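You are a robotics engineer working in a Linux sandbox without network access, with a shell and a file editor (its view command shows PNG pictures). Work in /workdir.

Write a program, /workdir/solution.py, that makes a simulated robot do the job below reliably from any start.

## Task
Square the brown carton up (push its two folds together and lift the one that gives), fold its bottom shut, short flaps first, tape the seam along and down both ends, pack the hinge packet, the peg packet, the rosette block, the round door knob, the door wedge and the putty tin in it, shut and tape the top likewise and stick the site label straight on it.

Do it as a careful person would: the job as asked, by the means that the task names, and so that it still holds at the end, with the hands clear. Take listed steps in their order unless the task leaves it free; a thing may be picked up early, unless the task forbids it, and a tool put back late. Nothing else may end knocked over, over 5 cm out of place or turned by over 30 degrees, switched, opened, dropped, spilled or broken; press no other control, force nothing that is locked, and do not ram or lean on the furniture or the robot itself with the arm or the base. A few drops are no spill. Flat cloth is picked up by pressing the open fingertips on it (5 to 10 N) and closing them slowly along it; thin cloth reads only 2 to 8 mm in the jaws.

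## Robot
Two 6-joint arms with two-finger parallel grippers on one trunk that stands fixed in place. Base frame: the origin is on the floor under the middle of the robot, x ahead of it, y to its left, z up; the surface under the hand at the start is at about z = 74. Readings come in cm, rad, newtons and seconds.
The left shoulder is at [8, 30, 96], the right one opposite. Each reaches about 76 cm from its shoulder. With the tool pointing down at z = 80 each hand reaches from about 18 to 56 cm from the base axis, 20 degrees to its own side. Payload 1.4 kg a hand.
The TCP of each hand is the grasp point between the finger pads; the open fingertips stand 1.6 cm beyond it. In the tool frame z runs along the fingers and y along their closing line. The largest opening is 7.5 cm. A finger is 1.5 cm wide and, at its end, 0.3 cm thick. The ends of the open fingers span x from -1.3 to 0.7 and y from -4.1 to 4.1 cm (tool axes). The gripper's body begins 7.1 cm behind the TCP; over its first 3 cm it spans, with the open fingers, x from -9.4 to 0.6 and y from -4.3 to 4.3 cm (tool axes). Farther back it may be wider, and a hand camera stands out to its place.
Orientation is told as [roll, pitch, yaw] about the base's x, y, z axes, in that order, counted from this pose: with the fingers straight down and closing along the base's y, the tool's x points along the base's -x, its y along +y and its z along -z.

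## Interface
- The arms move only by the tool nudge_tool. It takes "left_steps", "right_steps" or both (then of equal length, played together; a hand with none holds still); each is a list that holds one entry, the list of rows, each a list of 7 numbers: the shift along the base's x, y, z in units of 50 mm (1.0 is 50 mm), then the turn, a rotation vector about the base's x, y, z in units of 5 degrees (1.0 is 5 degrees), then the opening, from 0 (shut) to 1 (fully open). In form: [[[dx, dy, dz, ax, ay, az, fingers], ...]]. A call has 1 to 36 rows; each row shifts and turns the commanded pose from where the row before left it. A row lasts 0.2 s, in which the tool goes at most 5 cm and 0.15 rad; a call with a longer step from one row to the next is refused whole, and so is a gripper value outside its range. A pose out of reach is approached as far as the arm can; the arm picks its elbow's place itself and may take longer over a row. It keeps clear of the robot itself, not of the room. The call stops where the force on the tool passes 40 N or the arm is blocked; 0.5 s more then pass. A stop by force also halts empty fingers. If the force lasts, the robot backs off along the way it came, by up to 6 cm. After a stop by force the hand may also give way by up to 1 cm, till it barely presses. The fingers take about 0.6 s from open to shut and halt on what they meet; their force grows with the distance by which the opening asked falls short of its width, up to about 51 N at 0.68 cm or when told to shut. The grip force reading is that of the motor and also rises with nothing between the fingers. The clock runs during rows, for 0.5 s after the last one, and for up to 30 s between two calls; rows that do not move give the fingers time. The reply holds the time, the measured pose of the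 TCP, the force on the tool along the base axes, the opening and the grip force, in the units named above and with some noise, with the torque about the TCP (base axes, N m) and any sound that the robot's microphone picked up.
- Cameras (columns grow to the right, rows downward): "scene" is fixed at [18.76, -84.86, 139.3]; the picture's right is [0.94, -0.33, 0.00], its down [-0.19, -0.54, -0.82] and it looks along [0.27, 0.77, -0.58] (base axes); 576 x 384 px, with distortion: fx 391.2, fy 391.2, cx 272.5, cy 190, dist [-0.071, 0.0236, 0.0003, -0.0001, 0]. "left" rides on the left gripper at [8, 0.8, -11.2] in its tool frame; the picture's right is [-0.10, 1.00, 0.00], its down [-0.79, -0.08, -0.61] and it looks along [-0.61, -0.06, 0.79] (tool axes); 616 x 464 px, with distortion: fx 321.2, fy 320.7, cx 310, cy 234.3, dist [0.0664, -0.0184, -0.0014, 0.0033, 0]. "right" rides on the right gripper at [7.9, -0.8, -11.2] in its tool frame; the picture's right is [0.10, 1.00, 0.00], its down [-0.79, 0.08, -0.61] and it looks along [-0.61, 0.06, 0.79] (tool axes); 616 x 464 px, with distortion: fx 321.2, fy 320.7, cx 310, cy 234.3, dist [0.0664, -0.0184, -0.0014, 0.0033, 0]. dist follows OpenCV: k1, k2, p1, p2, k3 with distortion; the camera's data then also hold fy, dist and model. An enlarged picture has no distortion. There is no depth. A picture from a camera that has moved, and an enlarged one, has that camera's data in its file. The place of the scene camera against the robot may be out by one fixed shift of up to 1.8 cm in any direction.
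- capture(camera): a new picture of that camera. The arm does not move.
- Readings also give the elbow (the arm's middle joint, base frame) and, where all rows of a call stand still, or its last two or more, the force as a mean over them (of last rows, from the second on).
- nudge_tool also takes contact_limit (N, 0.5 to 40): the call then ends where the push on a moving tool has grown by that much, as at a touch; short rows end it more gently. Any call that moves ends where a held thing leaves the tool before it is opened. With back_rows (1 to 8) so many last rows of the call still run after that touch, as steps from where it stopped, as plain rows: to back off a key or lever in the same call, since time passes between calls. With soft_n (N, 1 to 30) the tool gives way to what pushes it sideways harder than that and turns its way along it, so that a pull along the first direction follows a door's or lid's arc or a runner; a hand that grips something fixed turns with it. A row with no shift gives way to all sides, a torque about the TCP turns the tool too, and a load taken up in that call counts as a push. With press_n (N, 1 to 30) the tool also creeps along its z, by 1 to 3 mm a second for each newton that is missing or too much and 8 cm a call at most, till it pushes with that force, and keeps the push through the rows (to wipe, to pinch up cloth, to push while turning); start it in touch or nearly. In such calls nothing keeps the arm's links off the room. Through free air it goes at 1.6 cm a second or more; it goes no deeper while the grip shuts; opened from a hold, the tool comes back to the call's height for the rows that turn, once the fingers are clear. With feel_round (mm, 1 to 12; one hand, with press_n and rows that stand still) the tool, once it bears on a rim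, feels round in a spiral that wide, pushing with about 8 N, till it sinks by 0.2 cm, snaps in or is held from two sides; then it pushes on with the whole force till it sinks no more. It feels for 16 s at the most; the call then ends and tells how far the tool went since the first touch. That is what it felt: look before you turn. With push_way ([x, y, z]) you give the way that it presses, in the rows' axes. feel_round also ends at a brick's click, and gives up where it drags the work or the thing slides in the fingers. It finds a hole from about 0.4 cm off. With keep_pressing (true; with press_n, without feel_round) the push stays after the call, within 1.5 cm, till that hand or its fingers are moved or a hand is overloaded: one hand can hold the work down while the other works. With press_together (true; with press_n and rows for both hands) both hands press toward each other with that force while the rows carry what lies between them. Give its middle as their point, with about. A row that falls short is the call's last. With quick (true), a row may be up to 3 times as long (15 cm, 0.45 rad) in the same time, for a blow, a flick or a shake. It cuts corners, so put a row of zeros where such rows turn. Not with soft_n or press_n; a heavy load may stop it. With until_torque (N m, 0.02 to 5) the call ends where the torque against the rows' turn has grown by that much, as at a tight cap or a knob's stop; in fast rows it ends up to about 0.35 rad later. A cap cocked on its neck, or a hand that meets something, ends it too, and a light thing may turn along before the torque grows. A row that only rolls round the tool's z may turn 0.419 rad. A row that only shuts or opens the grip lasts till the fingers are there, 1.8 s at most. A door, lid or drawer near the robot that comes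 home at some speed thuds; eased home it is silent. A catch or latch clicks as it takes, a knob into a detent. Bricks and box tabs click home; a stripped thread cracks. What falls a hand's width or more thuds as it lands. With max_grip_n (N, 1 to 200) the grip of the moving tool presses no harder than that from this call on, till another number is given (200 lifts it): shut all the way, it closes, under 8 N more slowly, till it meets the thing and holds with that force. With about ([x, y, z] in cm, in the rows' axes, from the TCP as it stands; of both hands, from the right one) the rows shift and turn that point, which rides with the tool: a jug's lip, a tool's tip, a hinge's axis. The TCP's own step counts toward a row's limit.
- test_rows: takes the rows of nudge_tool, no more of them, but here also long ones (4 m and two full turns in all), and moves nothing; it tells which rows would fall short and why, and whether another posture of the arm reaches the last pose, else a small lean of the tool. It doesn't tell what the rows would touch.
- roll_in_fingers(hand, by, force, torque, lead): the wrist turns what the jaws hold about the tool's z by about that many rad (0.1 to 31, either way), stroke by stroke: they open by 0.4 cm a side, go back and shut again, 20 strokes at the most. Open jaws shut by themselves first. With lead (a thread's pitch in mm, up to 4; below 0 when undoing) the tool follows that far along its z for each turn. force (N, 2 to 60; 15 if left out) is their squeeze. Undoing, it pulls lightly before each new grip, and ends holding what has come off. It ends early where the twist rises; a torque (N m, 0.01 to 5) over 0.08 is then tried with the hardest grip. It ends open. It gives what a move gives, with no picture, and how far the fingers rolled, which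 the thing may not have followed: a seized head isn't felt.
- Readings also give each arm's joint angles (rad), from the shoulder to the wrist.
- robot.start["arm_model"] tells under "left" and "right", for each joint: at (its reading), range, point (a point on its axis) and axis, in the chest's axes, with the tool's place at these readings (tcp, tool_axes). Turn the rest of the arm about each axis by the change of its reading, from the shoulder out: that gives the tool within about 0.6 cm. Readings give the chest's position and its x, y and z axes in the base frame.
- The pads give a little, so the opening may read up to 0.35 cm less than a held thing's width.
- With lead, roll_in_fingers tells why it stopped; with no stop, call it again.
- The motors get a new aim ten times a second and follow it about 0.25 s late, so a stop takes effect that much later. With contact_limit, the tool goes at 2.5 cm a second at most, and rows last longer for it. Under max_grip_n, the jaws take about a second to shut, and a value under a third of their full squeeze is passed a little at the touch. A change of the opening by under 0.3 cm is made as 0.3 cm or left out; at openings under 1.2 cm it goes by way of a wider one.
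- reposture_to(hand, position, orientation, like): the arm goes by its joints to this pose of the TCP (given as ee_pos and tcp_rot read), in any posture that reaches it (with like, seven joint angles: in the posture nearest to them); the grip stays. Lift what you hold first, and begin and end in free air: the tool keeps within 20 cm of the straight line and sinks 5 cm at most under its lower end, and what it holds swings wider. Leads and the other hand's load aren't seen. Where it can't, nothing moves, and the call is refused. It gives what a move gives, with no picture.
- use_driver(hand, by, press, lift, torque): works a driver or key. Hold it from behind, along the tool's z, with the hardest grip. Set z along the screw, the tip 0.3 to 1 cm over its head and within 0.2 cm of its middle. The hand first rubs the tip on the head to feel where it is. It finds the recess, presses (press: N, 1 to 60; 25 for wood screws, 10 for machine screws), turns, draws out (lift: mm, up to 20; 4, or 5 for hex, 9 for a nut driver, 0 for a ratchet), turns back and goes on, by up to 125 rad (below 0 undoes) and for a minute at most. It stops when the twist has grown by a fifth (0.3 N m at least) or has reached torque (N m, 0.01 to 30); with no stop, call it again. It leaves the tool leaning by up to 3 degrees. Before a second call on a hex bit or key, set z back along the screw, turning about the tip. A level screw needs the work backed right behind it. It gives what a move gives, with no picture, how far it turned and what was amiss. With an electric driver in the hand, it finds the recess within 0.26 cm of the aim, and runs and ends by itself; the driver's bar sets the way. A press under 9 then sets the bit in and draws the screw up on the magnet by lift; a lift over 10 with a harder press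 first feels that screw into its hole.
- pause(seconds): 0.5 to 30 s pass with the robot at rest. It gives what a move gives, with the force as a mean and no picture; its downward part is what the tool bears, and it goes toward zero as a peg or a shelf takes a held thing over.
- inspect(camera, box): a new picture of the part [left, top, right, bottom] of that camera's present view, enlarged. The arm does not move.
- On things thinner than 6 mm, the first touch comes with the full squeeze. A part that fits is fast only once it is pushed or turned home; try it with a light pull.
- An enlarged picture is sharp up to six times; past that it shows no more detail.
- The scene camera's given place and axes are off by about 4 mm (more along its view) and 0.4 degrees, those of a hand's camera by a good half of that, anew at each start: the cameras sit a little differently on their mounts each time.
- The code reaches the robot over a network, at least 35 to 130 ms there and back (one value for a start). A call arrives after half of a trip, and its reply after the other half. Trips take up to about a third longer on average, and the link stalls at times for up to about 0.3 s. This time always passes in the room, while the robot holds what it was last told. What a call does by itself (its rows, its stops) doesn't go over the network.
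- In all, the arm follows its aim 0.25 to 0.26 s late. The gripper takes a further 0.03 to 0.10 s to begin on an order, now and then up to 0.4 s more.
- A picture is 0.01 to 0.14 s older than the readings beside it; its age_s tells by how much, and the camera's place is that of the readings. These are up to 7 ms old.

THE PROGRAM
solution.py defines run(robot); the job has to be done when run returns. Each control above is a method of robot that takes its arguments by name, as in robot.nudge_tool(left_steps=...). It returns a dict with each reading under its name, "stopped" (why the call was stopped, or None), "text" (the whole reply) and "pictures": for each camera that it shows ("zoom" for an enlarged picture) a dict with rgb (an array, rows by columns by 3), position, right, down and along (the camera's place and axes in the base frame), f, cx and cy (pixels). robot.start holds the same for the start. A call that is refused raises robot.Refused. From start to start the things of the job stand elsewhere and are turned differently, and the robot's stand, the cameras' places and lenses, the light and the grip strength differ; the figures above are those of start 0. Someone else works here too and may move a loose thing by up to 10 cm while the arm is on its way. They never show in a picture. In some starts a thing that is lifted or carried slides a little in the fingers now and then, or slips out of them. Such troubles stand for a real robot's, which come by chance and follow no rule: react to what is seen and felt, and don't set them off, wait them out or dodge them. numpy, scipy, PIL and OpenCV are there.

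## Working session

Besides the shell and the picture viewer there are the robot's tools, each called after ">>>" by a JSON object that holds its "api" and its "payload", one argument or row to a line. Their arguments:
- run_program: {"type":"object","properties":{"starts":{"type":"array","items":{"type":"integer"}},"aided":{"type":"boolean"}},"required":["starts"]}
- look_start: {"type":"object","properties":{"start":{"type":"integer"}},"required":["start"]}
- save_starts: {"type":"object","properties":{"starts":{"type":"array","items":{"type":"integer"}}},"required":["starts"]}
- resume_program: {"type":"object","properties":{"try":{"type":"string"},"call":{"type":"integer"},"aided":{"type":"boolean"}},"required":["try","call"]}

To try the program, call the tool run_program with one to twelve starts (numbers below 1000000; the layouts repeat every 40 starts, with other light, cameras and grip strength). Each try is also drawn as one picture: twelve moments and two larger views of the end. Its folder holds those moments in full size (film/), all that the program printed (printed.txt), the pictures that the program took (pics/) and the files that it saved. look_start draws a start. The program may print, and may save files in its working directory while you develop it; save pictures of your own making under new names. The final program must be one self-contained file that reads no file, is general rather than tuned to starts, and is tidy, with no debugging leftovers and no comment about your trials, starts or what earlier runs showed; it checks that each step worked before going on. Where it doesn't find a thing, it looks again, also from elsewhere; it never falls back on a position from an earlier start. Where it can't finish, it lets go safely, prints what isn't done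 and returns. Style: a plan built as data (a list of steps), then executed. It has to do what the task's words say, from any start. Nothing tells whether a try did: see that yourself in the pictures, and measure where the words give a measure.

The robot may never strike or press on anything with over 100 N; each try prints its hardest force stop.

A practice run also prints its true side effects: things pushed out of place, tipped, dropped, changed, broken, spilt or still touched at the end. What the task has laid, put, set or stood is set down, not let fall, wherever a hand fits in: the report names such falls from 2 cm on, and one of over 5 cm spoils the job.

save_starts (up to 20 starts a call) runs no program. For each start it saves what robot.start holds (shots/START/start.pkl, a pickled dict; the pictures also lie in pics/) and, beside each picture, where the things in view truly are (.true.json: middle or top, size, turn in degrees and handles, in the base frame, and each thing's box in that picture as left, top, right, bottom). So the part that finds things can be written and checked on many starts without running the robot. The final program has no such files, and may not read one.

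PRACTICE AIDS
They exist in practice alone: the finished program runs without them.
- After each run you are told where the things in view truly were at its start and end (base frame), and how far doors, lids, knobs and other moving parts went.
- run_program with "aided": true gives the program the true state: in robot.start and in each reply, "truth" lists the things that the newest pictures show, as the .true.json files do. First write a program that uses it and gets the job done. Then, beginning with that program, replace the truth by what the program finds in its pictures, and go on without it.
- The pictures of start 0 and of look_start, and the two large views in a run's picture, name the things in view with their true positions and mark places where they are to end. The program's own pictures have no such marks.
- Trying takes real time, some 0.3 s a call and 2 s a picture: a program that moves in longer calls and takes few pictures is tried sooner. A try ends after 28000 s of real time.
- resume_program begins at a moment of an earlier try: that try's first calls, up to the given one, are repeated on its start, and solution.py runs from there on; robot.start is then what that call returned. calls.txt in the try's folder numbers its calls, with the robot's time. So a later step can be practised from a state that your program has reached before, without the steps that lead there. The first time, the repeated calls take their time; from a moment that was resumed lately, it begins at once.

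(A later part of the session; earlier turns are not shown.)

>>> {"api": "run_program", "payload": {
  "starts": [1,3,5,9,12,14,21,25],
  "aided": true
}}

```text
start 1: the program ran to its end; ended at 716 s after 437 calls; force stops 0; side effects: site putty on the floor; picture: runs/118_start1/film.png
truly, at the start (base frame, cm): brown carton middle [51.4, 7.5, 74.2], turned -82.0 degrees; hinge packet middle [55.8, 35.1, 75.4], turned 174.0 degrees; brown carton inside top [47.0, 6.9, 82.8], turned -82.0 degrees; peg packet middle [41.8, 29.2, 75.7], turned 12.0 degrees; rosette block middle [58.8, 25.9, 75.2], turned -161.0 degrees; round door knob middle [71.4, 27.9, 75.9], turned -109.0 degrees; door wedge middle [66.3, 39.3, 75.5], turned -24.0 degrees; putty tin middle [47.2, 49.9, 75.7], turned 116.0 degrees; site label middle [51.7, -48.6, 81.5], turned -111.0 degrees; brown carton front bottom flap middle [42.1, 6.2, 74.2], turned to 0.0 degrees (shut 90.0, open 0.0); brown carton back bottom flap middle [44.5, -10.6, 75.2], turned to 0.0 degrees (shut 90.0, open 0.0); brown carton left bottom flap middle [42.0, 9.8, 74.9], turned to 0.0 degrees (shut 90.0, open 0.0); brown carton right bottom flap middle [45.4, -14.0, 74.5], turned to -0.0 degrees (shut 90.0, open 0.0); brown carton back wall middle [53.8, -9.3, 75.2], turned to 178.0 degrees (shut 90.0, open 0.0); brown carton left wall middle [50.9, 11.0, 74.9], turned to 2.0 degrees (shut 90.0, open 0.0); brown carton front top flap middle [60.7, 8.8, 74.2], turned to 0.0 degrees (shut 90.0, open 0.0)
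truly, at the end (base frame, cm): brown carton middle [51.4, 7.5, 74.2], turned -82.0 degrees; hinge packet middle [55.8, 35.1, 75.4], turned 174.0 degrees; brown carton inside top [47.0, 6.9, 82.8], turned -82.0 degrees; peg packet middle [41.8, 29.2, 75.7], turned 12.0 degrees; rosette block middle [42.7, 45.7, 75.2], turned -121.0 degrees; round door knob middle [71.4, 27.9, 75.9], turned -109.0 degrees; door wedge middle [43.5, 36.8, 75.5], turned 26.0 degrees; site label middle [51.7, -48.6, 81.5], turned -111.0 degrees; label feeder middle [54.2, -49.6, 77.7], turned -111.0 degrees; blue tape gun middle [53.4, -29.9, 76.9], turned -4.0 degrees; brown carton right bottom flap middle [45.4, -14.0, 74.5], turned to -0.0 degrees (shut 90.0, open 0.0); brown carton left bottom flap middle [42.0, 9.8, 74.9], turned to 0.0 degrees (shut 90.0, open 0.0); brown carton back bottom flap middle [44.5, -10.6, 75.2], turned to 0.0 degrees (shut 90.0, open 0.0)
truly, parts that move: brown carton front bottom flap turns from 90 (shut) to 0 (open) degrees: 0 at the start, 0 to 0 on the way, 0 at the end; brown carton back bottom flap turns from 90 (shut) to 0 (open) degrees: 0 at the start, 0 to 0 on the way, 0 at the end; brown carton left bottom flap turns from 90 (shut) to 0 (open) degrees: 0 at the start, 0 to 0 on the way, 0 at the end; brown carton right bottom flap turns from 90 (shut) to 0 (open) degrees: -0 at the start, -0 to -0 on the way, -0 at the end; brown carton back wall turns from 90 (shut) to 0 (open) degrees: 178 at the start, 178 to 178 on the way, 178 at the end; brown carton left wall turns from 90 (shut) to 0 (open) degrees: 2 at the start, 2 to 2 on the way, 2 at the end; brown carton front top flap turns from 90 (shut) to 0 (open) degrees: 0 at the start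, 0 to 0 on the way, 0 at the end; brown carton left top flap turns from 90 (shut) to 0 (open) degrees: 0 at the start, 0 to 0 on the way, 0 at the end
Trying again to peg packet: the peg packet cannot be taken as it lies now.
Trying again to putty tin: the putty tin is not found.
Trying again to putty tin: the putty tin is not found.

start 3: the program ran to its end; ended at 425 s after 246 calls; force stops 0; side effects: none; picture: runs/118_start3/film.png
truly, at the start (base frame, cm): brown carton middle [43.7, 10.9, 74.2], turned -99.0 degrees; hinge packet middle [35.0, 32.9, 75.4], turned -49.0 degrees; brown carton inside top [39.3, 11.5, 82.8], turned -99.0 degrees; peg packet middle [36.1, 46.1, 75.7], turned -89.0 degrees; rosette block middle [62.4, 5.4, 75.2], turned 104.0 degrees; round door knob middle [47.7, 39.6, 75.9], turned -5.0 degrees; door wedge middle [51.0, 47.3, 75.5], turned -172.0 degrees; putty tin middle [62.9, 42.1, 75.7], turned -56.0 degrees; site label middle [32.2, -43.7, 81.5], turned -105.0 degrees; brown carton back bottom flap middle [31.9, -4.5, 75.2], turned to 0.0 degrees (shut 90.0, open 0.0); brown carton back wall middle [41.2, -5.9, 75.2], turned to 178.0 degrees (shut 90.0, open 0.0); brown carton front bottom flap middle [34.4, 12.3, 74.2], turned to 0.0 degrees (shut 90.0, open 0.0); brown carton left bottom flap middle [35.4, 15.7, 74.9], turned to 0.0 degrees (shut 90.0, open 0.0); brown carton left wall middle [44.3, 14.3, 74.9], turned to 2.0 degrees (shut 90.0, open 0.0); brown carton back top flap middle [50.4, -7.3, 75.2], turned to 0.0 degrees (shut 90.0, open 0.0); brown carton front top flap middle [53.0, 9.4, 74.2], turned to 0.0 degrees (shut 90.0, open 0.0)
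truly, at the end (base frame, cm): brown carton middle [43.7, 10.9, 74.2], turned -99.0 degrees; peg packet middle [34.0, 53.0, 75.7], turned -78.0 degrees; rosette block middle [62.4, 5.4, 75.2], turned 104.0 degrees; round door knob middle [53.5, 32.2, 76.0], turned 41.0 degrees; door wedge middle [51.0, 47.3, 75.5], turned -172.0 degrees; putty tin middle [62.9, 42.1, 75.7], turned -56.0 degrees; site label middle [32.2, -43.7, 81.5], turned -105.0 degrees; label feeder middle [34.7, -44.4, 77.7], turned -105.0 degrees; brown carton left wall middle [44.3, 14.3, 74.9], turned to 2.0 degrees (shut 90.0, open 0.0); brown carton right bottom flap middle [31.7, -8.0, 74.5], turned to -0.0 degrees (shut 90.0, open 0.0); brown carton right wall middle [40.6, -9.4, 74.5], turned to 2.0 degrees (shut 90.0, open 0.0); brown carton back bottom flap middle [31.9, -4.5, 75.2], turned to 0.0 degrees (shut 90.0, open 0.0)
truly, parts that move: brown carton back bottom flap turns from 90 (shut) to 0 (open) degrees: 0 at the start, 0 to 0 on the way, 0 at the end; brown carton back wall turns from 90 (shut) to 0 (open) degrees: 178 at the start, 178 to 178 on the way, 178 at the end; brown carton front bottom flap turns from 90 (shut) to 0 (open) degrees: 0 at the start, 0 to 0 on the way, 0 at the end; brown carton left bottom flap turns from 90 (shut) to 0 (open) degrees: 0 at the start, 0 to 0 on the way, 0 at the end; brown carton left wall turns from 90 (shut) to 0 (open) degrees: 2 at the start, 2 to 2 on the way, 2 at the end; brown carton back top flap turns from 90 (shut) to 0 (open) degrees: 0 at the start, 0 to 0 on the way, 0 at the end; brown carton front top flap turns from 90 (shut) to 0 (open) degrees: 0 at the start, 0 to 0 on the way, 0 at the end; brown carton left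 top flap turns from 90 (shut) to 0 (open) degrees: 0 at the start, 0 to 0 on the way, 0 at the end

start 5: the program ran to its end; ended at 629 s after 311 calls; force stops 0; side effects: site wedge on the floor; picture: runs/118_start5/film.png
truly, at the start (base frame, cm): brown carton middle [46.5, 27.8, 74.2], turned -86.0 degrees; hinge packet middle [51.2, 57.0, 75.4], turned 30.0 degrees; brown carton inside top [42.1, 27.4, 82.8], turned -86.0 degrees; peg packet middle [31.3, 47.6, 75.7], turned -11.0 degrees; rosette block middle [37.3, 61.1, 75.2], turned -152.0 degrees; round door knob middle [40.0, 46.9, 75.9], turned -90.0 degrees; door wedge middle [51.2, 46.8, 75.5], turned 162.0 degrees; putty tin middle [67.3, 41.1, 75.7], turned 4.0 degrees; site label middle [41.3, -31.4, 81.5], turned -93.0 degrees; brown carton back bottom flap middle [38.4, 10.1, 75.2], turned to 0.0 degrees (shut 90.0, open 0.0); brown carton back wall middle [47.7, 10.8, 75.2], turned to 178.0 degrees (shut 90.0, open 0.0); blue tape gun middle [46.8, -11.6, 76.9], turned -4.0 degrees; brown carton front bottom flap middle [37.2, 27.1, 74.2], turned to 0.0 degrees (shut 90.0, open 0.0); brown carton left bottom flap middle [37.3, 30.6, 74.9], turned to 0.0 degrees (shut 90.0, open 0.0); brown carton back top flap middle [57.1, 11.5, 75.2], turned to 0.0 degrees (shut 90.0, open 0.0); brown carton left wall middle [46.3, 31.3, 74.9], turned to 2.0 degrees (shut 90.0, open 0.0)
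truly, at the end (base frame, cm): brown carton middle [46.5, 27.8, 74.2], turned -86.0 degrees; hinge packet middle [51.2, 57.0, 75.4], turned 30.0 degrees; brown carton inside top [42.1, 27.4, 82.8], turned -86.0 degrees; peg packet middle [31.3, 47.6, 75.7], turned -11.0 degrees; rosette block middle [37.3, 61.1, 75.2], turned -152.0 degrees; round door knob middle [40.0, 46.9, 75.9], turned -90.0 degrees; door wedge middle [-15.5, 49.9, 1.5], turned 29.0 degrees; putty tin middle [67.3, 41.1, 75.7], turned 4.0 degrees; site label middle [41.3, -31.4, 81.5], turned -93.0 degrees; label feeder middle [43.9, -31.5, 77.7], turned -93.0 degrees; brown carton left bottom flap middle [37.3, 30.6, 74.9], turned to 0.0 degrees (shut 90.0, open 0.0); brown carton front bottom flap middle [37.2, 27.1, 74.2], turned to 0.0 degrees (shut 90.0, open 0.0); brown carton left wall middle [46.3, 31.3, 74.9], turned to 2.0 degrees (shut 90.0, open 0.0); brown carton left top flap middle [55.2, 31.9, 74.9], turned to 0.0 degrees (shut 90.0, open 0.0); brown carton back bottom flap middle [38.4, 10.1, 75.2], turned to 0.0 degrees (shut 90.0, open 0.0); brown carton front top flap middle [55.9, 28.4, 74.2], turned to 0.0 degrees (shut 90.0, open 0.0)
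truly, parts that move: brown carton back bottom flap turns from 90 (shut) to 0 (open) degrees: 0 at the start, 0 to 0 on the way, 0 at the end; brown carton back wall turns from 90 (shut) to 0 (open) degrees: 178 at the start, 178 to 178 on the way, 178 at the end; brown carton front bottom flap turns from 90 (shut) to 0 (open) degrees: 0 at the start, 0 to 0 on the way, 0 at the end; brown carton left bottom flap turns from 90 (shut) to 0 (open) degrees: 0 at the start, 0 to 0 on the way, 0 at the end; brown carton back top flap turns from 90 (shut) to 0 (open) degrees: 0 at the start, 0 to 0 on the way, 0 at the end; brown carton left wall turns from 90 (shut) to 0 (open) degrees: 2 at the start, 2 to 2 on the way, 2 at the end; brown carton left top flap turns from 90 (shut) to 0 (open) degrees: 0 at the start, 0 to 0 on the way, 0 at the end; brown carton front top flap turns from 90 (shut) to 0 (open) degrees: 0 at the start, 0 to 0 on the way, 0 at the end
Trying again to door wedge: the door wedge is not found.
Trying again to door wedge: the door wedge is not found.

start 9: the program ran to its end; ended at 523 s after 324 calls; force stops 0; side effects: site putty was dropped, not set down; putty tin was let fall 11 cm into its place; picture: runs/118_start9/film.png
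truly, at the start (base frame, cm): brown carton middle [49.5, 22.0, 74.2], turned -88.0 degrees; hinge packet middle [40.8, 40.5, 75.4], turned -28.0 degrees; brown carton inside top [45.1, 21.8, 82.8], turned -88.0 degrees; peg packet middle [73.4, 47.2, 75.7], turned -77.0 degrees; rosette block middle [53.8, 51.0, 75.2], turned -68.0 degrees; round door knob middle [45.4, 58.0, 75.9], turned 170.0 degrees; door wedge middle [65.3, 38.6, 75.5], turned -10.0 degrees; putty tin middle [64.9, 55.9, 75.7], turned -59.0 degrees; site label middle [63.0, -31.9, 81.5], turned -97.0 degrees; brown carton back bottom flap middle [40.8, 4.7, 75.2], turned to 0.0 degrees (shut 90.0, open 0.0); brown carton right bottom flap middle [41.3, 1.2, 74.5], turned to -0.0 degrees (shut 90.0, open 0.0); brown carton left bottom flap middle [40.4, 25.2, 74.9], turned to 0.0 degrees (shut 90.0, open 0.0); brown carton back wall middle [50.2, 5.0, 75.2], turned to 178.0 degrees (shut 90.0, open 0.0); brown carton front bottom flap middle [40.2, 21.6, 74.2], turned to 0.0 degrees (shut 90.0, open 0.0); brown carton left wall middle [49.4, 25.5, 74.9], turned to 2.0 degrees (shut 90.0, open 0.0); brown carton back top flap middle [59.6, 5.4, 75.2], turned to 0.0 degrees (shut 90.0, open 0.0)
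truly, at the end (base frame, cm): brown carton middle [49.5, 22.0, 74.2], turned -88.0 degrees; hinge packet middle [40.8, 40.5, 75.4], turned -28.0 degrees; brown carton inside top [45.1, 21.8, 82.8], turned -88.0 degrees; peg packet middle [73.4, 47.2, 75.7], turned -77.0 degrees; rosette block middle [39.9, 50.9, 76.6], turned -29.0 degrees; round door knob middle [45.4, 58.0, 75.9], turned 170.0 degrees; door wedge middle [45.3, 49.8, 75.5], turned 53.0 degrees; putty tin middle [67.4, 60.7, 76.7], turned -88.0 degrees; site label middle [63.0, -31.9, 81.5], turned -97.0 degrees; brown carton back bottom flap middle [40.8, 4.7, 75.2], turned to 0.0 degrees (shut 90.0, open 0.0); brown carton right wall middle [50.3, 1.5, 74.5], turned to 2.0 degrees (shut 90.0, open 0.0); brown carton back wall middle [50.2, 5.0, 75.2], turned to 178.0 degrees (shut 90.0, open 0.0); brown carton left top flap middle [58.4, 25.8, 74.9], turned to 0.0 degrees (shut 90.0, open 0.0); brown carton left wall middle [49.4, 25.5, 74.9], turned to 2.0 degrees (shut 90.0, open 0.0); brown carton right top flap middle [59.3, 1.8, 74.5], turned to -0.0 degrees (shut 90.0, open 0.0); brown carton front top flap middle [58.9, 22.3, 74.2], turned to 0.0 degrees (shut 90.0, open 0.0)
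truly, parts that move: brown carton back bottom flap turns from 90 (shut) to 0 (open) degrees: 0 at the start, 0 to 0 on the way, 0 at the end; brown carton right bottom flap turns from 90 (shut) to 0 (open) degrees: -0 at the start, -0 to -0 on the way, -0 at the end; brown carton left bottom flap turns from 90 (shut) to 0 (open) degrees: 0 at the start, 0 to 0 on the way, 0 at the end; brown carton back wall turns from 90 (shut) to 0 (open) degrees: 178 at the start, 178 to 178 on the way, 178 at the end; brown carton front bottom flap turns from 90 (shut) to 0 (open) degrees: 0 at the start, 0 to 0 on the way, 0 at the end; brown carton left wall turns from 90 (shut) to 0 (open) degrees: 2 at the start, 2 to 2 on the way, 2 at the end; brown carton back top flap turns from 90 (shut) to 0 (open) degrees: 0 at the start, 0 to 0 on the way, 0 at the end; brown carton left top flap turns from 90 (shut) to 0 (open) degrees: 0 at the start, 0 to 0 on the way, 0 at the end
Trying again to putty tin: the putty tin has slipped from the fingers.
Trying again to putty tin: there is no room to turn the putty tin up.

start 12: the program ran to its end; ended at 387 s after 239 calls; force stops 0; side effects: site pegs was dropped, not set down; peg packet was let fall 15 cm into its place; rosette block was let fall 5 cm into its place; picture: runs/118_start12/film.png
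truly, at the start (base frame, cm): brown carton middle [38.2, 7.2, 74.2], turned -72.0 degrees; hinge packet middle [27.2, 28.0, 75.4], turned 22.0 degrees; brown carton inside top [33.9, 5.8, 82.8], turned -72.0 degrees; peg packet middle [39.1, 39.3, 75.7], turned 46.0 degrees; rosette block middle [37.9, 25.7, 75.2], turned -8.0 degrees; round door knob middle [55.3, 43.6, 75.9], turned 51.0 degrees; door wedge middle [54.2, 22.4, 75.5], turned -88.0 degrees; putty tin middle [49.0, 33.6, 75.7], turned -90.0 degrees; site label middle [48.4, -47.3, 81.5], turned -94.0 degrees; brown carton front bottom flap middle [29.2, 4.3, 74.2], turned to 0.0 degrees (shut 90.0, open 0.0); brown carton left bottom flap middle [28.5, 7.8, 74.9], turned to 0.0 degrees (shut 90.0, open 0.0); brown carton back bottom flap middle [34.5, -11.8, 75.2], turned to 0.0 degrees (shut 90.0, open 0.0); brown carton left wall middle [37.1, 10.6, 74.9], turned to 2.0 degrees (shut 90.0, open 0.0); brown carton back wall middle [43.4, -8.9, 75.2], turned to 178.0 degrees (shut 90.0, open 0.0); brown carton left top flap middle [45.6, 13.3, 74.9], turned to 0.0 degrees (shut 90.0, open 0.0); brown carton front top flap middle [47.1, 10.1, 74.2], turned to 0.0 degrees (shut 90.0, open 0.0)
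truly, at the end (base frame, cm): hinge packet middle [27.2, 28.0, 75.4], turned 22.0 degrees; brown carton inside top [33.9, 5.8, 82.8], turned -72.0 degrees; peg packet middle [33.8, 53.3, 75.7], turned -49.0 degrees; rosette block middle [39.9, 25.9, 75.2], turned -5.0 degrees; round door knob middle [55.3, 43.6, 75.9], turned 51.0 degrees; door wedge middle [54.2, 22.4, 75.5], turned -88.0 degrees; putty tin middle [43.9, 34.4, 75.7], turned -87.0 degrees; site label middle [48.4, -47.3, 81.5], turned -94.0 degrees; label feeder middle [51.0, -47.5, 77.7], turned -94.0 degrees; blue tape gun middle [50.2, -29.1, 76.9], turned 0.0 degrees; brown carton right bottom flap middle [36.0, -15.1, 74.5], turned to -0.0 degrees (shut 90.0, open 0.0); brown carton back bottom flap middle [34.5, -11.8, 75.2], turned to 0.0 degrees (shut 90.0, open 0.0); brown carton right wall middle [44.5, -12.3, 74.5], turned to 2.0 degrees (shut 90.0, open 0.0); brown carton left wall middle [37.1, 10.6, 74.9], turned to 2.0 degrees (shut 90.0, open 0.0); brown carton left bottom flap middle [28.5, 7.8, 74.9], turned to 0.0 degrees (shut 90.0, open 0.0); brown carton back wall middle [43.4, -8.9, 75.2], turned to 178.0 degrees (shut 90.0, open 0.0)
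truly, parts that move: brown carton front bottom flap turns from 90 (shut) to 0 (open) degrees: 0 at the start, 0 to 0 on the way, 0 at the end; brown carton left bottom flap turns from 90 (shut) to 0 (open) degrees: 0 at the start, 0 to 0 on the way, 0 at the end; brown carton back bottom flap turns from 90 (shut) to 0 (open) degrees: 0 at the start, 0 to 0 on the way, 0 at the end; brown carton left wall turns from 90 (shut) to 0 (open) degrees: 2 at the start, 2 to 2 on the way, 2 at the end; brown carton back wall turns from 90 (shut) to 0 (open) degrees: 178 at the start, 178 to 178 on the way, 178 at the end; brown carton left top flap turns from 90 (shut) to 0 (open) degrees: 0 at the start, 0 to 0 on the way, 0 at the end; brown carton front top flap turns from 90 (shut) to 0 (open) degrees: 0 at the start, 0 to 0 on the way, 0 at the end; brown carton back top flap turns from 90 (shut) to 0 (open) degrees: 0 at the start, 0 to 0 on the way, 0 at the end
Trying again to rosette block: the rosette block has slipped from the fingers.
Trying again to putty tin: the putty tin is not rightly in the fingers.

start 14: the program ran to its end; ended at 845 s after 525 calls; force stops 0; side effects: site putty on the floor; picture: runs/118_start14/film.png
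truly, at the start (base frame, cm): brown carton middle [53.4, 9.0, 74.2], turned -83.0 degrees; hinge packet middle [31.2, 4.0, 75.4], turned 144.0 degrees; brown carton inside top [48.9, 8.4, 82.8], turned -83.0 degrees; peg packet middle [53.2, 50.0, 75.7], turned 44.0 degrees; rosette block middle [31.8, 38.0, 75.2], turned -95.0 degrees; round door knob middle [33.5, 28.1, 75.9], turned -126.0 degrees; door wedge middle [42.9, 31.1, 75.5], turned -76.0 degrees; putty tin middle [36.4, 46.3, 75.7], turned -65.0 degrees; site label middle [30.2, -48.5, 81.5], turned -84.0 degrees; brown carton back bottom flap middle [46.2, -9.0, 75.2], turned to 0.0 degrees (shut 90.0, open 0.0); brown carton front bottom flap middle [44.1, 7.8, 74.2], turned to 0.0 degrees (shut 90.0, open 0.0); brown carton right bottom flap middle [47.1, -12.5, 74.5], turned to -0.0 degrees (shut 90.0, open 0.0); brown carton left bottom flap middle [44.0, 11.4, 74.9], turned to 0.0 degrees (shut 90.0, open 0.0); brown carton back wall middle [55.5, -7.8, 75.2], turned to 178.0 degrees (shut 90.0, open 0.0); brown carton left wall middle [52.9, 12.5, 74.9], turned to 2.0 degrees (shut 90.0, open 0.0); blue tape gun middle [46.5, -27.5, 76.9], turned -4.0 degrees
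truly, at the end (base frame, cm): brown carton middle [53.4, 9.0, 74.2], turned -83.0 degrees; hinge packet middle [31.2, 4.0, 75.4], turned 144.0 degrees; brown carton inside top [48.9, 8.4, 82.8], turned -83.0 degrees; peg packet middle [51.4, 43.2, 75.7], turned -118.0 degrees; rosette block middle [54.3, 36.8, 75.2], turned -135.0 degrees; round door knob middle [33.5, 28.1, 75.9], turned -126.0 degrees; door wedge middle [57.3, 29.4, 75.5], turned 43.0 degrees; site label middle [30.2, -48.5, 81.5], turned -84.0 degrees; label feeder middle [32.8, -48.2, 77.7], turned -84.0 degrees; blue tape gun middle [46.5, -27.5, 76.9], turned -4.0 degrees; brown carton right bottom flap middle [47.1, -12.5, 74.5], turned to -0.0 degrees (shut 90.0, open 0.0); brown carton left bottom flap middle [44.0, 11.4, 74.9], turned to 0.0 degrees (shut 90.0, open 0.0); brown carton back bottom flap middle [46.2, -9.0, 75.2], turned to 0.0 degrees (shut 90.0, open 0.0)
truly, parts that move: brown carton back bottom flap turns from 90 (shut) to 0 (open) degrees: 0 at the start, 0 to 0 on the way, 0 at the end; brown carton front bottom flap turns from 90 (shut) to 0 (open) degrees: 0 at the start, 0 to 0 on the way, 0 at the end; brown carton right bottom flap turns from 90 (shut) to 0 (open) degrees: -0 at the start, -0 to -0 on the way, -0 at the end; brown carton left bottom flap turns from 90 (shut) to 0 (open) degrees: 0 at the start, 0 to 0 on the way, 0 at the end; brown carton back wall turns from 90 (shut) to 0 (open) degrees: 178 at the start, 178 to 178 on the way, 178 at the end; brown carton left wall turns from 90 (shut) to 0 (open) degrees: 2 at the start, 2 to 2 on the way, 2 at the end; brown carton right wall turns from 90 (shut) to 0 (open) degrees: 2 at the start, 2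 to 2 on the way, 2 at the end; brown carton left top flap turns from 90 (shut) to 0 (open) degrees: 0 at the start, 0 to 0 on the way, 0 at the end
Trying again to putty tin: the putty tin is not found.
Trying again to putty tin: the putty tin is not found.

start 21: the program ran to its end; ended at 584 s after 339 calls; force stops 0; side effects: none; picture: runs/118_start21/film.png
truly, at the start (base frame, cm): brown carton middle [45.7, 0.4, 74.2], turned -103.0 degrees; hinge packet middle [59.2, 24.1, 75.4], turned -45.0 degrees; brown carton inside top [41.3, 1.5, 82.8], turned -103.0 degrees; peg packet middle [27.5, 40.8, 75.7], turned 69.0 degrees; rosette block middle [39.1, 23.0, 75.2], turned -76.0 degrees; round door knob middle [48.4, 27.0, 75.9], turned 121.0 degrees; door wedge middle [43.8, 42.5, 75.5], turned -118.0 degrees; putty tin middle [59.1, 35.7, 75.7], turned -91.0 degrees; site label middle [38.1, -53.4, 81.5], turned -91.0 degrees; brown carton back bottom flap middle [32.7, -14.0, 75.2], turned to 0.0 degrees (shut 90.0, open 0.0); brown carton front bottom flap middle [36.5, 2.6, 74.2], turned to 0.0 degrees (shut 90.0, open 0.0); brown carton left bottom flap middle [37.7, 5.9, 74.9], turned to 0.0 degrees (shut 90.0, open 0.0); brown carton back wall middle [41.8, -16.1, 75.2], turned to 178.0 degrees (shut 90.0, open 0.0); brown carton left wall middle [46.5, 3.9, 74.9], turned to 2.0 degrees (shut 90.0, open 0.0); brown carton back top flap middle [50.9, -18.2, 75.2], turned to 0.0 degrees (shut 90.0, open 0.0); brown carton front top flap middle [54.8, -1.7, 74.2], turned to 0.0 degrees (shut 90.0, open 0.0)
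truly, at the end (base frame, cm): hinge packet middle [59.2, 24.1, 75.4], turned -45.0 degrees; brown carton inside top [41.3, 1.5, 82.8], turned -103.0 degrees; peg packet middle [27.5, 40.8, 75.7], turned 69.0 degrees; rosette block middle [33.5, 19.7, 75.2], turned -76.0 degrees; round door knob middle [75.7, 47.6, 76.4], turned -99.0 degrees; door wedge middle [44.6, 44.1, 75.5], turned -121.0 degrees; putty tin middle [41.8, 18.5, 75.7], turned -106.0 degrees; site label middle [38.1, -53.4, 81.5], turned -91.0 degrees; brown carton back bottom flap middle [32.7, -14.0, 75.2], turned to 0.0 degrees (shut 90.0, open 0.0); blue tape gun middle [42.1, -37.7, 76.9], turned 3.0 degrees; brown carton back wall middle [41.8, -16.1, 75.2], turned to 178.0 degrees (shut 90.0, open 0.0); brown carton right top flap middle [49.8, -21.6, 74.5], turned to -0.0 degrees (shut 90.0, open 0.0); brown carton back top flap middle [50.9, -18.2, 75.2], turned to 0.0 degrees (shut 90.0, open 0.0); label feeder middle [40.7, -53.5, 77.7], turned -91.0 degrees; brown carton front bottom flap middle [36.5, 2.6, 74.2], turned to 0.0 degrees (shut 90.0, open 0.0); brown carton left bottom flap middle [37.7, 5.9, 74.9], turned to 0.0 degrees (shut 90.0, open 0.0)
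truly, parts that move: brown carton back bottom flap turns from 90 (shut) to 0 (open) degrees: 0 at the start, 0 to 0 on the way, 0 at the end; brown carton front bottom flap turns from 90 (shut) to 0 (open) degrees: 0 at the start, 0 to 0 on the way, 0 at the end; brown carton left bottom flap turns from 90 (shut) to 0 (open) degrees: 0 at the start, 0 to 0 on the way, 0 at the end; brown carton back wall turns from 90 (shut) to 0 (open) degrees: 178 at the start, 178 to 178 on the way, 178 at the end; brown carton left wall turns from 90 (shut) to 0 (open) degrees: 2 at the start, 2 to 2 on the way, 2 at the end; brown carton back top flap turns from 90 (shut) to 0 (open) degrees: 0 at the start, 0 to 0 on the way, 0 at the end; brown carton front top flap turns from 90 (shut) to 0 (open) degrees: 0 at the start, 0 to 0 on the way, 0 at the end; brown carton left top flap turns from 90 (shut) to 0 (open) degrees: 0 at the start, 0 to 0 on the way, 0 at the end
Trying again to rosette block: the rosette block is not rightly in the fingers.
Trying again to round door knob: the left hand cannot reach [77. 49. 82.].
Trying again to round door knob: the left hand cannot reach [77. 49. 82.].

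start 25: the program ran to its end; ended at 224 s after 118 calls; force stops 0; side effects: none; picture: runs/118_start25/film.png
truly, at the start (base frame, cm): brown carton middle [43.2, 1.7, 74.2], turned -65.0 degrees; hinge packet middle [70.1, 26.4, 75.4], turned -50.0 degrees; brown carton inside top [39.1, -0.2, 82.8], turned -65.0 degrees; peg packet middle [47.4, 32.6, 75.7], turned -178.0 degrees; rosette block middle [46.5, 22.1, 75.2], turned -108.0 degrees; round door knob middle [36.4, 37.7, 75.9], turned -37.0 degrees; door wedge middle [57.1, 19.2, 75.5], turned 11.0 degrees; putty tin middle [57.3, 35.9, 75.7], turned -143.0 degrees; site label middle [36.9, -51.4, 81.5], turned -107.0 degrees; brown carton front bottom flap middle [34.7, -2.3, 74.2], turned to 0.0 degrees (shut 90.0, open 0.0); brown carton left bottom flap middle [33.5, 1.1, 74.9], turned to 0.0 degrees (shut 90.0, open 0.0); brown carton back bottom flap middle [41.8, -17.7, 75.2], turned to 0.0 degrees (shut 90.0, open 0.0); brown carton left wall middle [41.7, 4.9, 74.9], turned to 2.0 degrees (shut 90.0, open 0.0); brown carton back wall middle [50.3, -13.8, 75.2], turned to 178.0 degrees (shut 90.0, open 0.0); brown carton front top flap middle [51.7, 5.6, 74.2], turned to 0.0 degrees (shut 90.0, open 0.0); brown carton left top flap middle [49.9, 8.6, 74.9], turned to 0.0 degrees (shut 90.0, open 0.0)
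truly, at the end (base frame, cm): hinge packet middle [70.1, 26.4, 75.4], turned -50.0 degrees; brown carton inside top [39.1, -0.2, 82.8], turned -65.0 degrees; site label middle [36.9, -51.4, 81.5], turned -107.0 degrees; label feeder middle [39.3, -52.1, 77.7], turned -107.0 degrees; brown carton right bottom flap middle [43.6, -20.7, 74.5], turned to -0.0 degrees (shut 90.0, open 0.0); brown carton back bottom flap middle [41.8, -17.7, 75.2], turned to 0.0 degrees (shut 90.0, open 0.0); blue tape gun middle [54.2, -33.1, 76.9], turned -10.0 degrees; brown carton back wall middle [50.3, -13.8, 75.2], turned to 178.0 degrees (shut 90.0, open 0.0)
truly, parts that move: brown carton front bottom flap turns from 90 (shut) to 0 (open) degrees: 0 at the start, 0 to 0 on the way, 0 at the end; brown carton left bottom flap turns from 90 (shut) to 0 (open) degrees: 0 at the start, 0 to 0 on the way, 0 at the end; brown carton back bottom flap turns from 90 (shut) to 0 (open) degrees: 0 at the start, 0 to 0 on the way, 0 at the end; brown carton left wall turns from 90 (shut) to 0 (open) degrees: 2 at the start, 2 to 2 on the way, 2 at the end; brown carton back wall turns from 90 (shut) to 0 (open) degrees: 178 at the start, 178 to 178 on the way, 178 at the end; brown carton front top flap turns from 90 (shut) to 0 (open) degrees: 0 at the start, 0 to 0 on the way, 0 at the end; brown carton left top flap turns from 90 (shut) to 0 (open) degrees: 0 at the start, 0 to 0 on the way, 0 at the end; brown carton back top flap turns from 90 (shut) to 0 (open) degrees: 0 at the start, 0 to 0 on the way, 0 at the end
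```

```bash
cd /workdir; for s in 1 3 5 9 12 14 21 25; do echo "--- $s"; grep -E "TOLD|ways|turn up|<clamped>|<down>|FAILED|RESULT|no grip|no place|!!" runs/118_start$s/log.txt | sed -E "s/'name'.*'size': \[[^]]*\], //; s/'foot_top_z'.*//; s/'centre': //; s/\| [a-z_]+:[0-9]+.*//" | cut -c1-130; done | head -150
```

```text
--- 1
   <down> t=114 door   err [1.9 0.8] dz 1.4 yaw 32 tilt 74 op 3.53
TOLD door wedge  {[43.5, 36.8, 75.5], 'yaw': 26.0, 'tilt': 0, 
   ways door wedge [0.128, 0.069] truth {'yaw': 26.0, 'tilt': 0, 
TOLD door wedge  {[43.5, 36.8, 75.5], 'yaw': 26.0, 'tilt': 0, 
RESULT door wedge False 0
FAILED in 4 topple t=210 call=110 Shifted('the peg packet cannot be taken as it lies now')  
TOLD peg packet  {[41.8, 29.2, 75.7], 'yaw': 12.0, 'tilt': 0, 
RESULT peg packet False 0
   <down> t=251 roset  err [0.9 0.2] dz 1.5 yaw -29 tilt 72 op 5.55
TOLD rosette block  {[42.9, 45.9, 75.2], 'yaw': -119.0, 'tilt': 0, 
   ways rosette block [0.134, 0.08] truth {'yaw': -119.0, 'tilt': 0, 
TOLD rosette block  {[42.9, 45.9, 75.2], 'yaw': -119.0, 'tilt': 0, 
RESULT rosette block False 0
   <down> t=362 putty  err [ 1.2 -0.9] dz 0.5 yaw 0 tilt 72 op 5.28
   !! t=369 heard: thud || 
TOLD putty tin STALE {[37.9, 70.7, 2.7], 'yaw': -136.0, 'tilt': 88, 
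FAILED in -1 recover t=476 call=289 Trouble('the putty tin is not found')  
FAILED in 8 topple t=476 call=289 Trouble('the putty tin is not found')  
FAILED in -1 recover t=588 call=363 Trouble('the putty tin is not found')  
FAILED in -1 recover t=702 call=436 Trouble('the putty tin is not found')  
--- 3
no place door wedge
TOLD door wedge  {[51.0, 47.3, 75.5], 'yaw': -172.0, 'tilt': 0, 
RESULT door wedge False 0
   <down> t=108 peg p  err [-0.4  1.1] dz 0.9 yaw 3 tilt 73 op 4.38
TOLD peg packet  {[36.9, 54.4, 76.2], 'yaw': 176.0, 'tilt': 90, 
   ways peg packet [0.048, 0.123] truth {'yaw': 176.0, 'tilt': 90, 
turn up peg packet (0, -1) [35.76 54.95 76.25] -2.22 [90.  0.] -> [33.58 53.14 77.16]
   <clamped> t=204 peg p  err [-0.3 -0. ] dz -0.55 yaw 1 tilt 90 op 3.27
   <down> t=215 peg p  err [0.9 0.6] dz 0.4 yaw -80 tilt 30 op 3.27
   ways peg packet [0.122, 0.086] truth {'yaw': -78.0, 'tilt': 0, 
TOLD peg packet  {[34.0, 53.0, 75.7], 'yaw': -78.0, 'tilt': 0, 
RESULT peg packet False 0
no place rosette block
TOLD rosette block  {[62.4, 5.4, 75.2], 'yaw': 104.0, 'tilt': 0, 
RESULT rosette block False 0
no place putty tin
TOLD putty tin  {[62.9, 42.1, 75.7], 'yaw': -56.0, 'tilt': 0, 
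RESULT putty tin False 0
   <down> t=258 round  err [ 0.1 -0.7] dz 0.6 yaw 0 tilt 72 op 4.62
TOLD round door knob  {[67.6, 35.7, 76.4], 'yaw': -5.0, 'tilt': 84, 
   ways round door knob [-0.035, 0.058] truth {'yaw': -5.0, 'tilt': 84, 
turn up round door knob (20, -1) [58.19 31.25 76.37] 171.31 [-85.   0.] -> [53.82 34.18 77.33]
   <clamped> t=387 round  err [-1.3  0.2] dz -1.42 yaw 0 tilt 89 op 3.87
   <down> t=396 round  err [ 1.4 -0.9] dz 0.6 yaw 0 tilt 31 op 3.81
   ways round door knob [0.097, 0.018] truth {'yaw': 41.0, 'tilt': 0, 
TOLD round door knob  {[53.5, 32.2, 76.0], 'yaw': 41.0, 'tilt': 0, 
RESULT round door knob False 0
--- 5
   <down> t=111 door   err [ 0.1 -0.9] dz 1.3 yaw -95 tilt 72 op 3.55
TOLD door wedge  {[16.9, 58.8, 70.4], 'yaw': 160.0, 'tilt': 59, 
   !! t=120 heard: thud, thud || 
   ways door wedge [-0.058, -0.047] truth {'yaw': 29.0, 'tilt': 0, 
   ways door wedge [-0.072, -0.028] truth {'yaw': 29.0, 'tilt': 0, 
FAILED in -1 recover t=294 call=144 Trouble('the door wedge is not found')  
FAILED in 2 topple t=294 call=144 Trouble('the door wedge is not found')  
   ways door wedge [-0.034, -0.018] truth {'yaw': 29.0, 'tilt': 0, 
   ways door wedge [-0.063, -0.02] truth {'yaw': 29.0, 'tilt': 0, 
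FAILED in -1 recover t=467 call=230 Trouble('the door wedge is not found')  
   ways door wedge [-0.018, -0.007] truth {'yaw': 29.0, 'tilt': 0, 
FAILED in -1 recover t=599 call=310 Trouble('the door wedge is not found')  
--- 9
   <down> t=111 door   err [0.9 0.9] dz 0.9 yaw 60 tilt 73 op 3.53
TOLD door wedge  {[45.2, 49.9, 75.5], 'yaw': 52.0, 'tilt': 0, 
   ways door wedge [0.123, 0.049] truth {'yaw': 52.0, 'tilt': 0, 
TOLD door wedge  {[45.2, 49.9, 75.5], 'yaw': 52.0, 'tilt': 0, 
RESULT door wedge False 0
no grip peg packet
TOLD peg packet  {[73.4, 47.2, 75.7], 'yaw': -77.0, 'tilt': 0, 
RESULT peg packet False 0
   <down> t=222 roset  err [ 0.9 -0.1] dz 0.8 yaw -2 tilt 71 op 5.52
TOLD rosette block  {[39.9, 50.9, 76.6], 'yaw': -29.0, 'tilt': 33, 
   ways rosette block [0.095, -0.007] truth {'yaw': -29.0, 'tilt': 33, 
TOLD rosette block  {[39.9, 50.9, 76.6], 'yaw': -29.0, 'tilt': 33, 
RESULT rosette block False 33
   <down> t=327 putty  err [ 0.4 -0. ] dz 1.0 yaw 0 tilt 75 op 5.26
TOLD putty tin  {[66.2, 59.8, 76.7], 'yaw': -131.0, 'tilt': 88, 
   ways putty tin [0.024, 0.107] truth {'yaw': -131.0, 'tilt': 88, 
turn up putty tin (50, -1) [64.86 60.22 76.74] 44.85 [90.  0.] -> [37.11 61.11 77.4 ]
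   <clamped> t=421 putty  err [ 0.  -0.6] dz -1.84 yaw 0 tilt 88 op 3.39
   !! t=425 heard: thud | stopped in row 5 (left hand): the held thing left the tool; the commanded pose is now the measured one |
FAILED in 9 mend t=425 call=263 Trouble('the putty tin has slipped from the fingers')  
   ways putty tin [0.008, 0.104] truth {'yaw': -88.0, 'tilt': 88, 
FAILED in 9 mend t=503 call=312 Trouble('there is no room to turn the putty tin up')  
FAILED in 9 mend t=522 call=322 Trouble('there is no room to turn the putty tin up')  
--- 12
no place door wedge
TOLD door wedge  {[54.2, 22.4, 75.5], 'yaw': -88.0, 'tilt': 0, 
RESULT door wedge False 0
   <down> t=107 peg p  err [-0.3  0.1] dz 2.0 yaw -14 tilt 73 op 4.35
TOLD peg packet  {[33.5, 41.4, 85.2], 'yaw': -12.0, 'tilt': 71, 
   !! t=123 heard: thud || 
   ways peg packet [0.118, 0.107] truth {'yaw': -49.0, 'tilt': 180, 
TOLD peg packet  {[33.8, 53.3, 75.7], 'yaw': -49.0, 'tilt': 180, 
RESULT peg packet False 180
   !! t=210 stopped in row 4 (left hand): the held thing left the tool; the commanded pose is now the measured one || stopped in r
FAILED in 6 topple t=210 call=122 Trouble('the rosette block has slipped from the fingers')  
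   ways rosette block [0.123, 0.08] truth {'yaw': -5.0, 'tilt': 0, 
TOLD rosette block  {[39.9, 25.9, 75.2], 'yaw': -5.0, 'tilt': 0, 
RESULT rosette block False 0
FAILED in 8 topple t=301 call=184 Trouble('the putty tin is not rightly in the fingers')  
   ways putty tin [0.095, 0.07] truth {'yaw': -87.0, 'tilt': 0, 
TOLD putty tin  {[43.9, 34.4, 75.7], 'yaw': -87.0, 'tilt': 0, 
RESULT putty tin False 0
no place round door knob
TOLD round door knob  {[55.3, 43.6, 75.9], 'yaw': 51.0, 'tilt': 0, 
RESULT round door knob False 0
--- 14
   <down> t=112 door   err [1.5 0.9] dz 2.4 yaw 40 tilt 73 op 3.54
TOLD door wedge  {[57.3, 29.4, 75.5], 'yaw': 43.0, 'tilt': 0, 
   ways door wedge [0.126, 0.078] truth {'yaw': 43.0, 'tilt': 0, 
TOLD door wedge  {[57.3, 29.4, 75.5], 'yaw': 43.0, 'tilt': 0, 
RESULT door wedge False 0
   <down> t=246 peg p  err [ 0.8 -0.4] dz 2.1 yaw -30 tilt 73 op 4.37
TOLD peg packet  {[55.1, 47.8, 76.2], 'yaw': -143.0, 'tilt': 90, 
   ways peg packet [0.021, 0.111] truth {'yaw': -143.0, 'tilt': 90, 
turn up peg packet (20, -1) [55.38 47.66 76.25] 36.38 [90.  0.] -> [52.36 42.42 77.77]
   <clamped> t=349 peg p  err [-0.1 -0.4] dz -0.55 yaw -1 tilt 90 op 3.29
   <down> t=358 peg p  err [ 1.1 -0.4] dz 1.0 yaw 57 tilt 32 op 3.29
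   ways peg packet [0.111, 0.075] truth {'yaw': -118.0, 'tilt': 0, 
TOLD peg packet  {[51.4, 43.2, 75.7], 'yaw': -118.0, 'tilt': 0, 
RESULT peg packet False 0
   <down> t=401 roset  err [0.6 0.2] dz 2.1 yaw 25 tilt 73 op 5.53
TOLD rosette block  {[54.3, 36.8, 75.2], 'yaw': -135.0, 'tilt': 0, 
   ways rosette block [0.128, 0.024] truth {'yaw': -135.0, 'tilt': 0, 
TOLD rosette block  {[54.3, 36.8, 75.2], 'yaw': -135.0, 'tilt': 0, 
RESULT rosette block False 0
   <down> t=504 putty  err [0.2 0.3] dz 0.7 yaw 0 tilt 72 op 5.24
   !! t=511 heard: thud || 
TOLD putty tin  {[52.4, 69.5, 2.7], 'yaw': 112.0, 'tilt': 88, 
FAILED in -1 recover t=614 call=377 Trouble('the putty tin is not found')  
FAILED in 8 topple t=614 call=377 Trouble('the putty tin is not found')  
FAILED in -1 recover t=723 call=451 Trouble('the putty tin is not found')  
FAILED in -1 recover t=833 call=524 Trouble('the putty tin is not found')  
--- 21
   <down> t=104 door   err [-0.1 -0.9] dz 1.5 yaw -125 tilt 72 op 3.54
TOLD door wedge  {[44.6, 44.1, 75.5], 'yaw': -121.0, 'tilt': 0, 
   ways door wedge [0.128, 0.101] truth {'yaw': -121.0, 'tilt': 0, 
TOLD door wedge  {[44.6, 44.1, 75.5], 'yaw': -121.0, 'tilt': 0, 
RESULT door wedge False 0
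no place peg packet
TOLD peg packet  {[27.5, 40.8, 75.7], 'yaw': 69.0, 'tilt': 0, 
RESULT peg packet False 0
FAILED in 6 topple t=228 call=120 Trouble('the rosette block is not rightly in the fingers')  
   ways rosette block [0.135, 0.079] truth {'yaw': -76.0, 'tilt': 0, 
TOLD rosette block  {[33.5, 19.7, 75.2], 'yaw': -76.0, 'tilt': 0, 
RESULT rosette block False 0
   <down> t=324 putty  err [0.7 0.1] dz 1.2 yaw 0 tilt 71 op 5.24
TOLD putty tin  {[41.8, 18.5, 75.7], 'yaw': -106.0, 'tilt': 0, 
```

```bash
cd /workdir; grep -E "TOLD|ways|turn up|<clamped>|<down>|FAILED|RESULT|no grip|no place|!!" runs/118_start{21,25}/log.txt -h | tail -n +13 | sed -E "s/'name'.*'size': \[[^]]*\], //; s/'foot_top_z'.*//; s/'centre': //; s/\| [a-z_]+:[0-9]+.*//" | cut -c1-130; grep -h "clamped\]" runs/118_start*/log.txt | cut -c1-170; sed -n '/turn up putty/,+14p' runs/118_start9/log.txt | cut -c1-200
```

```text
   <down> t=324 putty  err [0.7 0.1] dz 1.2 yaw 0 tilt 71 op 5.24
TOLD putty tin  {[41.8, 18.5, 75.7], 'yaw': -106.0, 'tilt': 0, 
   ways putty tin [0.126, 0.082] truth {'yaw': -106.0, 'tilt': 0, 
TOLD putty tin  {[41.8, 18.5, 75.7], 'yaw': -106.0, 'tilt': 0, 
RESULT putty tin False 0
   <down> t=432 round  err [ 0.5 -0.5] dz 0.5 yaw 0 tilt 72 op 4.59
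TOLD round door knob  {[75.7, 47.6, 76.4], 'yaw': -99.0, 'tilt': 84, 
   ways round door knob [-0.01, 0.074] truth {'yaw': -99.0, 'tilt': 84, 
FAILED in 11 mend t=535 call=317 Trouble('the left hand cannot reach [77. 49. 82.]')  
FAILED in 11 mend t=560 call=327 Trouble('the left hand cannot reach [77. 49. 82.]')  
FAILED in 11 mend t=584 call=337 Trouble('the left hand cannot reach [77. 49. 82.]')  
   <down> t=109 door   err [ 1.6 -0.8] dz 1.2 yaw -33 tilt 71 op 3.53
TOLD door wedge  {[40.2, 28.4, 75.5], 'yaw': -25.0, 'tilt': 0, 
   ways door wedge [0.131, 0.045] truth {'yaw': -25.0, 'tilt': 0, 
TOLD door wedge  {[40.2, 28.4, 75.5], 'yaw': -25.0, 'tilt': 0, 
RESULT door wedge False 0
no place peg packet
TOLD peg packet  {[47.4, 32.6, 75.7], 'yaw': -178.0, 'tilt': 0, 
RESULT peg packet False 0
no place rosette block
TOLD rosette block  {[46.5, 22.1, 75.2], 'yaw': -108.0, 'tilt': 0, 
RESULT rosette block False 0
no place putty tin
TOLD putty tin  {[57.3, 35.9, 75.7], 'yaw': -143.0, 'tilt': 0, 
RESULT putty tin False 0
no place round door knob
TOLD round door knob  {[36.4, 37.7, 75.9], 'yaw': -37.0, 'tilt': 0, 
RESULT round door knob False 0
[clamped] t=349 l p=[55.2 47.1 76.9] dp=[ 0.1 -0.4 -0.3] dR=[-1. -0. -1.] P=[-0.5  0.2  1.3] op=3.29 q=[-19  59  65  37  95  16] lag=[ 0 -1  1 -1  0  0]
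[clamped] t=204 l p=[35.7 55.1 77.3] dp=[-0.   0.2  0.1] dR=[-0. -0.  0.] P=[ 0.5 -0.1 -0.3] op=3.27 q=[-36  45  90  45  90 -38] lag=[ 0  1 -1  0  0  1]
[clamped] t=387 l p=[57.9 31.3 77.4] dp=[ 0.  -0.   0.1] dR=[ 0.  0. -0.] P=[0.2 0.2 0.1] op=3.87 q=[ -3  59  64  39  82 -10] lag=[ 0  1 -1  1  0 -1]
[clamped] t=421 l p=[64.6 59.8 77.6] dp=[0.3 0.1 0.2] dR=[-0. -0. -0.] P=[ 0.4  0.3 -0.9] op=3.39 q=[-24  71  52   9 105  14] lag=[ 0  1  0 -1  0 -1]
turn up putty tin (50, -1) [64.86 60.22 76.74] 44.85 [90.  0.] -> [37.11 61.11 77.4 ]
   <clamped> t=421 putty  err [ 0.  -0.6] dz -1.84 yaw 0 tilt 88 op 3.39
[clamped] t=421 l p=[64.6 59.8 77.6] dp=[0.3 0.1 0.2] dR=[-0. -0. -0.] P=[ 0.4  0.3 -0.9] op=3.39 q=[-24  71  52   9 105  14] lag=[ 0  1  0 -1  0 -1]
   !! t=425 heard: thud | stopped in row 5 (left hand): the held thing left the tool; the commanded pose is now the measured one || stopped in row 5 (left hand): the held thing left the tool; the comm
FAILED in 9 mend t=425 call=263 Trouble('the putty tin has slipped from the fingers')  | lose:321 < send:301 < send:2566 < move:346 < travel:862 < set_down:2057 < turn_up:2131 < bring_nearer:2207 < me
[fail] t=425 l p=[59.6 63.8 90.1] dp=[0. 0. 0.] dR=[0. 0. 0.] P=[0. 0. 0.] op=0.0 q=[-33  55  53  26  94  24] lag=[0 0 0 0 0 0]
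[fail] t=425 r p=[34.2 -6.3 98.1] dp=[0. 0. 0.] dR=[0. 0. 0.] P=[0. 0. 0.] op=7.5 q=[ 37   2 105  42  80 -15] lag=[0 0 0 0 0 0]
   seen putty tin [65.9 60.9] 46 m=0.08[ 0.48  0.69 58.07] | err [-0.2  0.4] -0
   ways putty tin [0.008, 0.104] truth {'name': 'putty tin', 'centre': [67.4, 60.7, 76.7], 'size': [5.4, 5.4, 3.4], 'yaw': -88.0, 'tilt': 88, 'foot_top_z': [73.8, 79.5]}
   seen putty tin [66.6 60.9] -138 m=0.10 | err [0.6 0.4] 0
   seen xy=[48.3 13.3] yaw=2 skew=-87 up=[0 0 0 0] m=0.12[  0.67   0.94 268.63] | err [-0.3 -0.1] -1 sk 1 fl [0 0 0 0] lo [0 0 0 0]
== -1 recover t=496.3 call=309 cpu=18 mb=433
== 8 topple t=496.3 call=309 cpu=0 mb=433
   seen putty tin [66.  61.3] -134 m=0.08[ 0.78  0.54 15.85] | err [-0.   0.7] 0
FAILED in 9 mend t=503 call=312 Trouble('there is no room to turn the putty tin up')  | tipping:2111 < turn_up:2123 < bring_nearer:2207 < mend:2753
```

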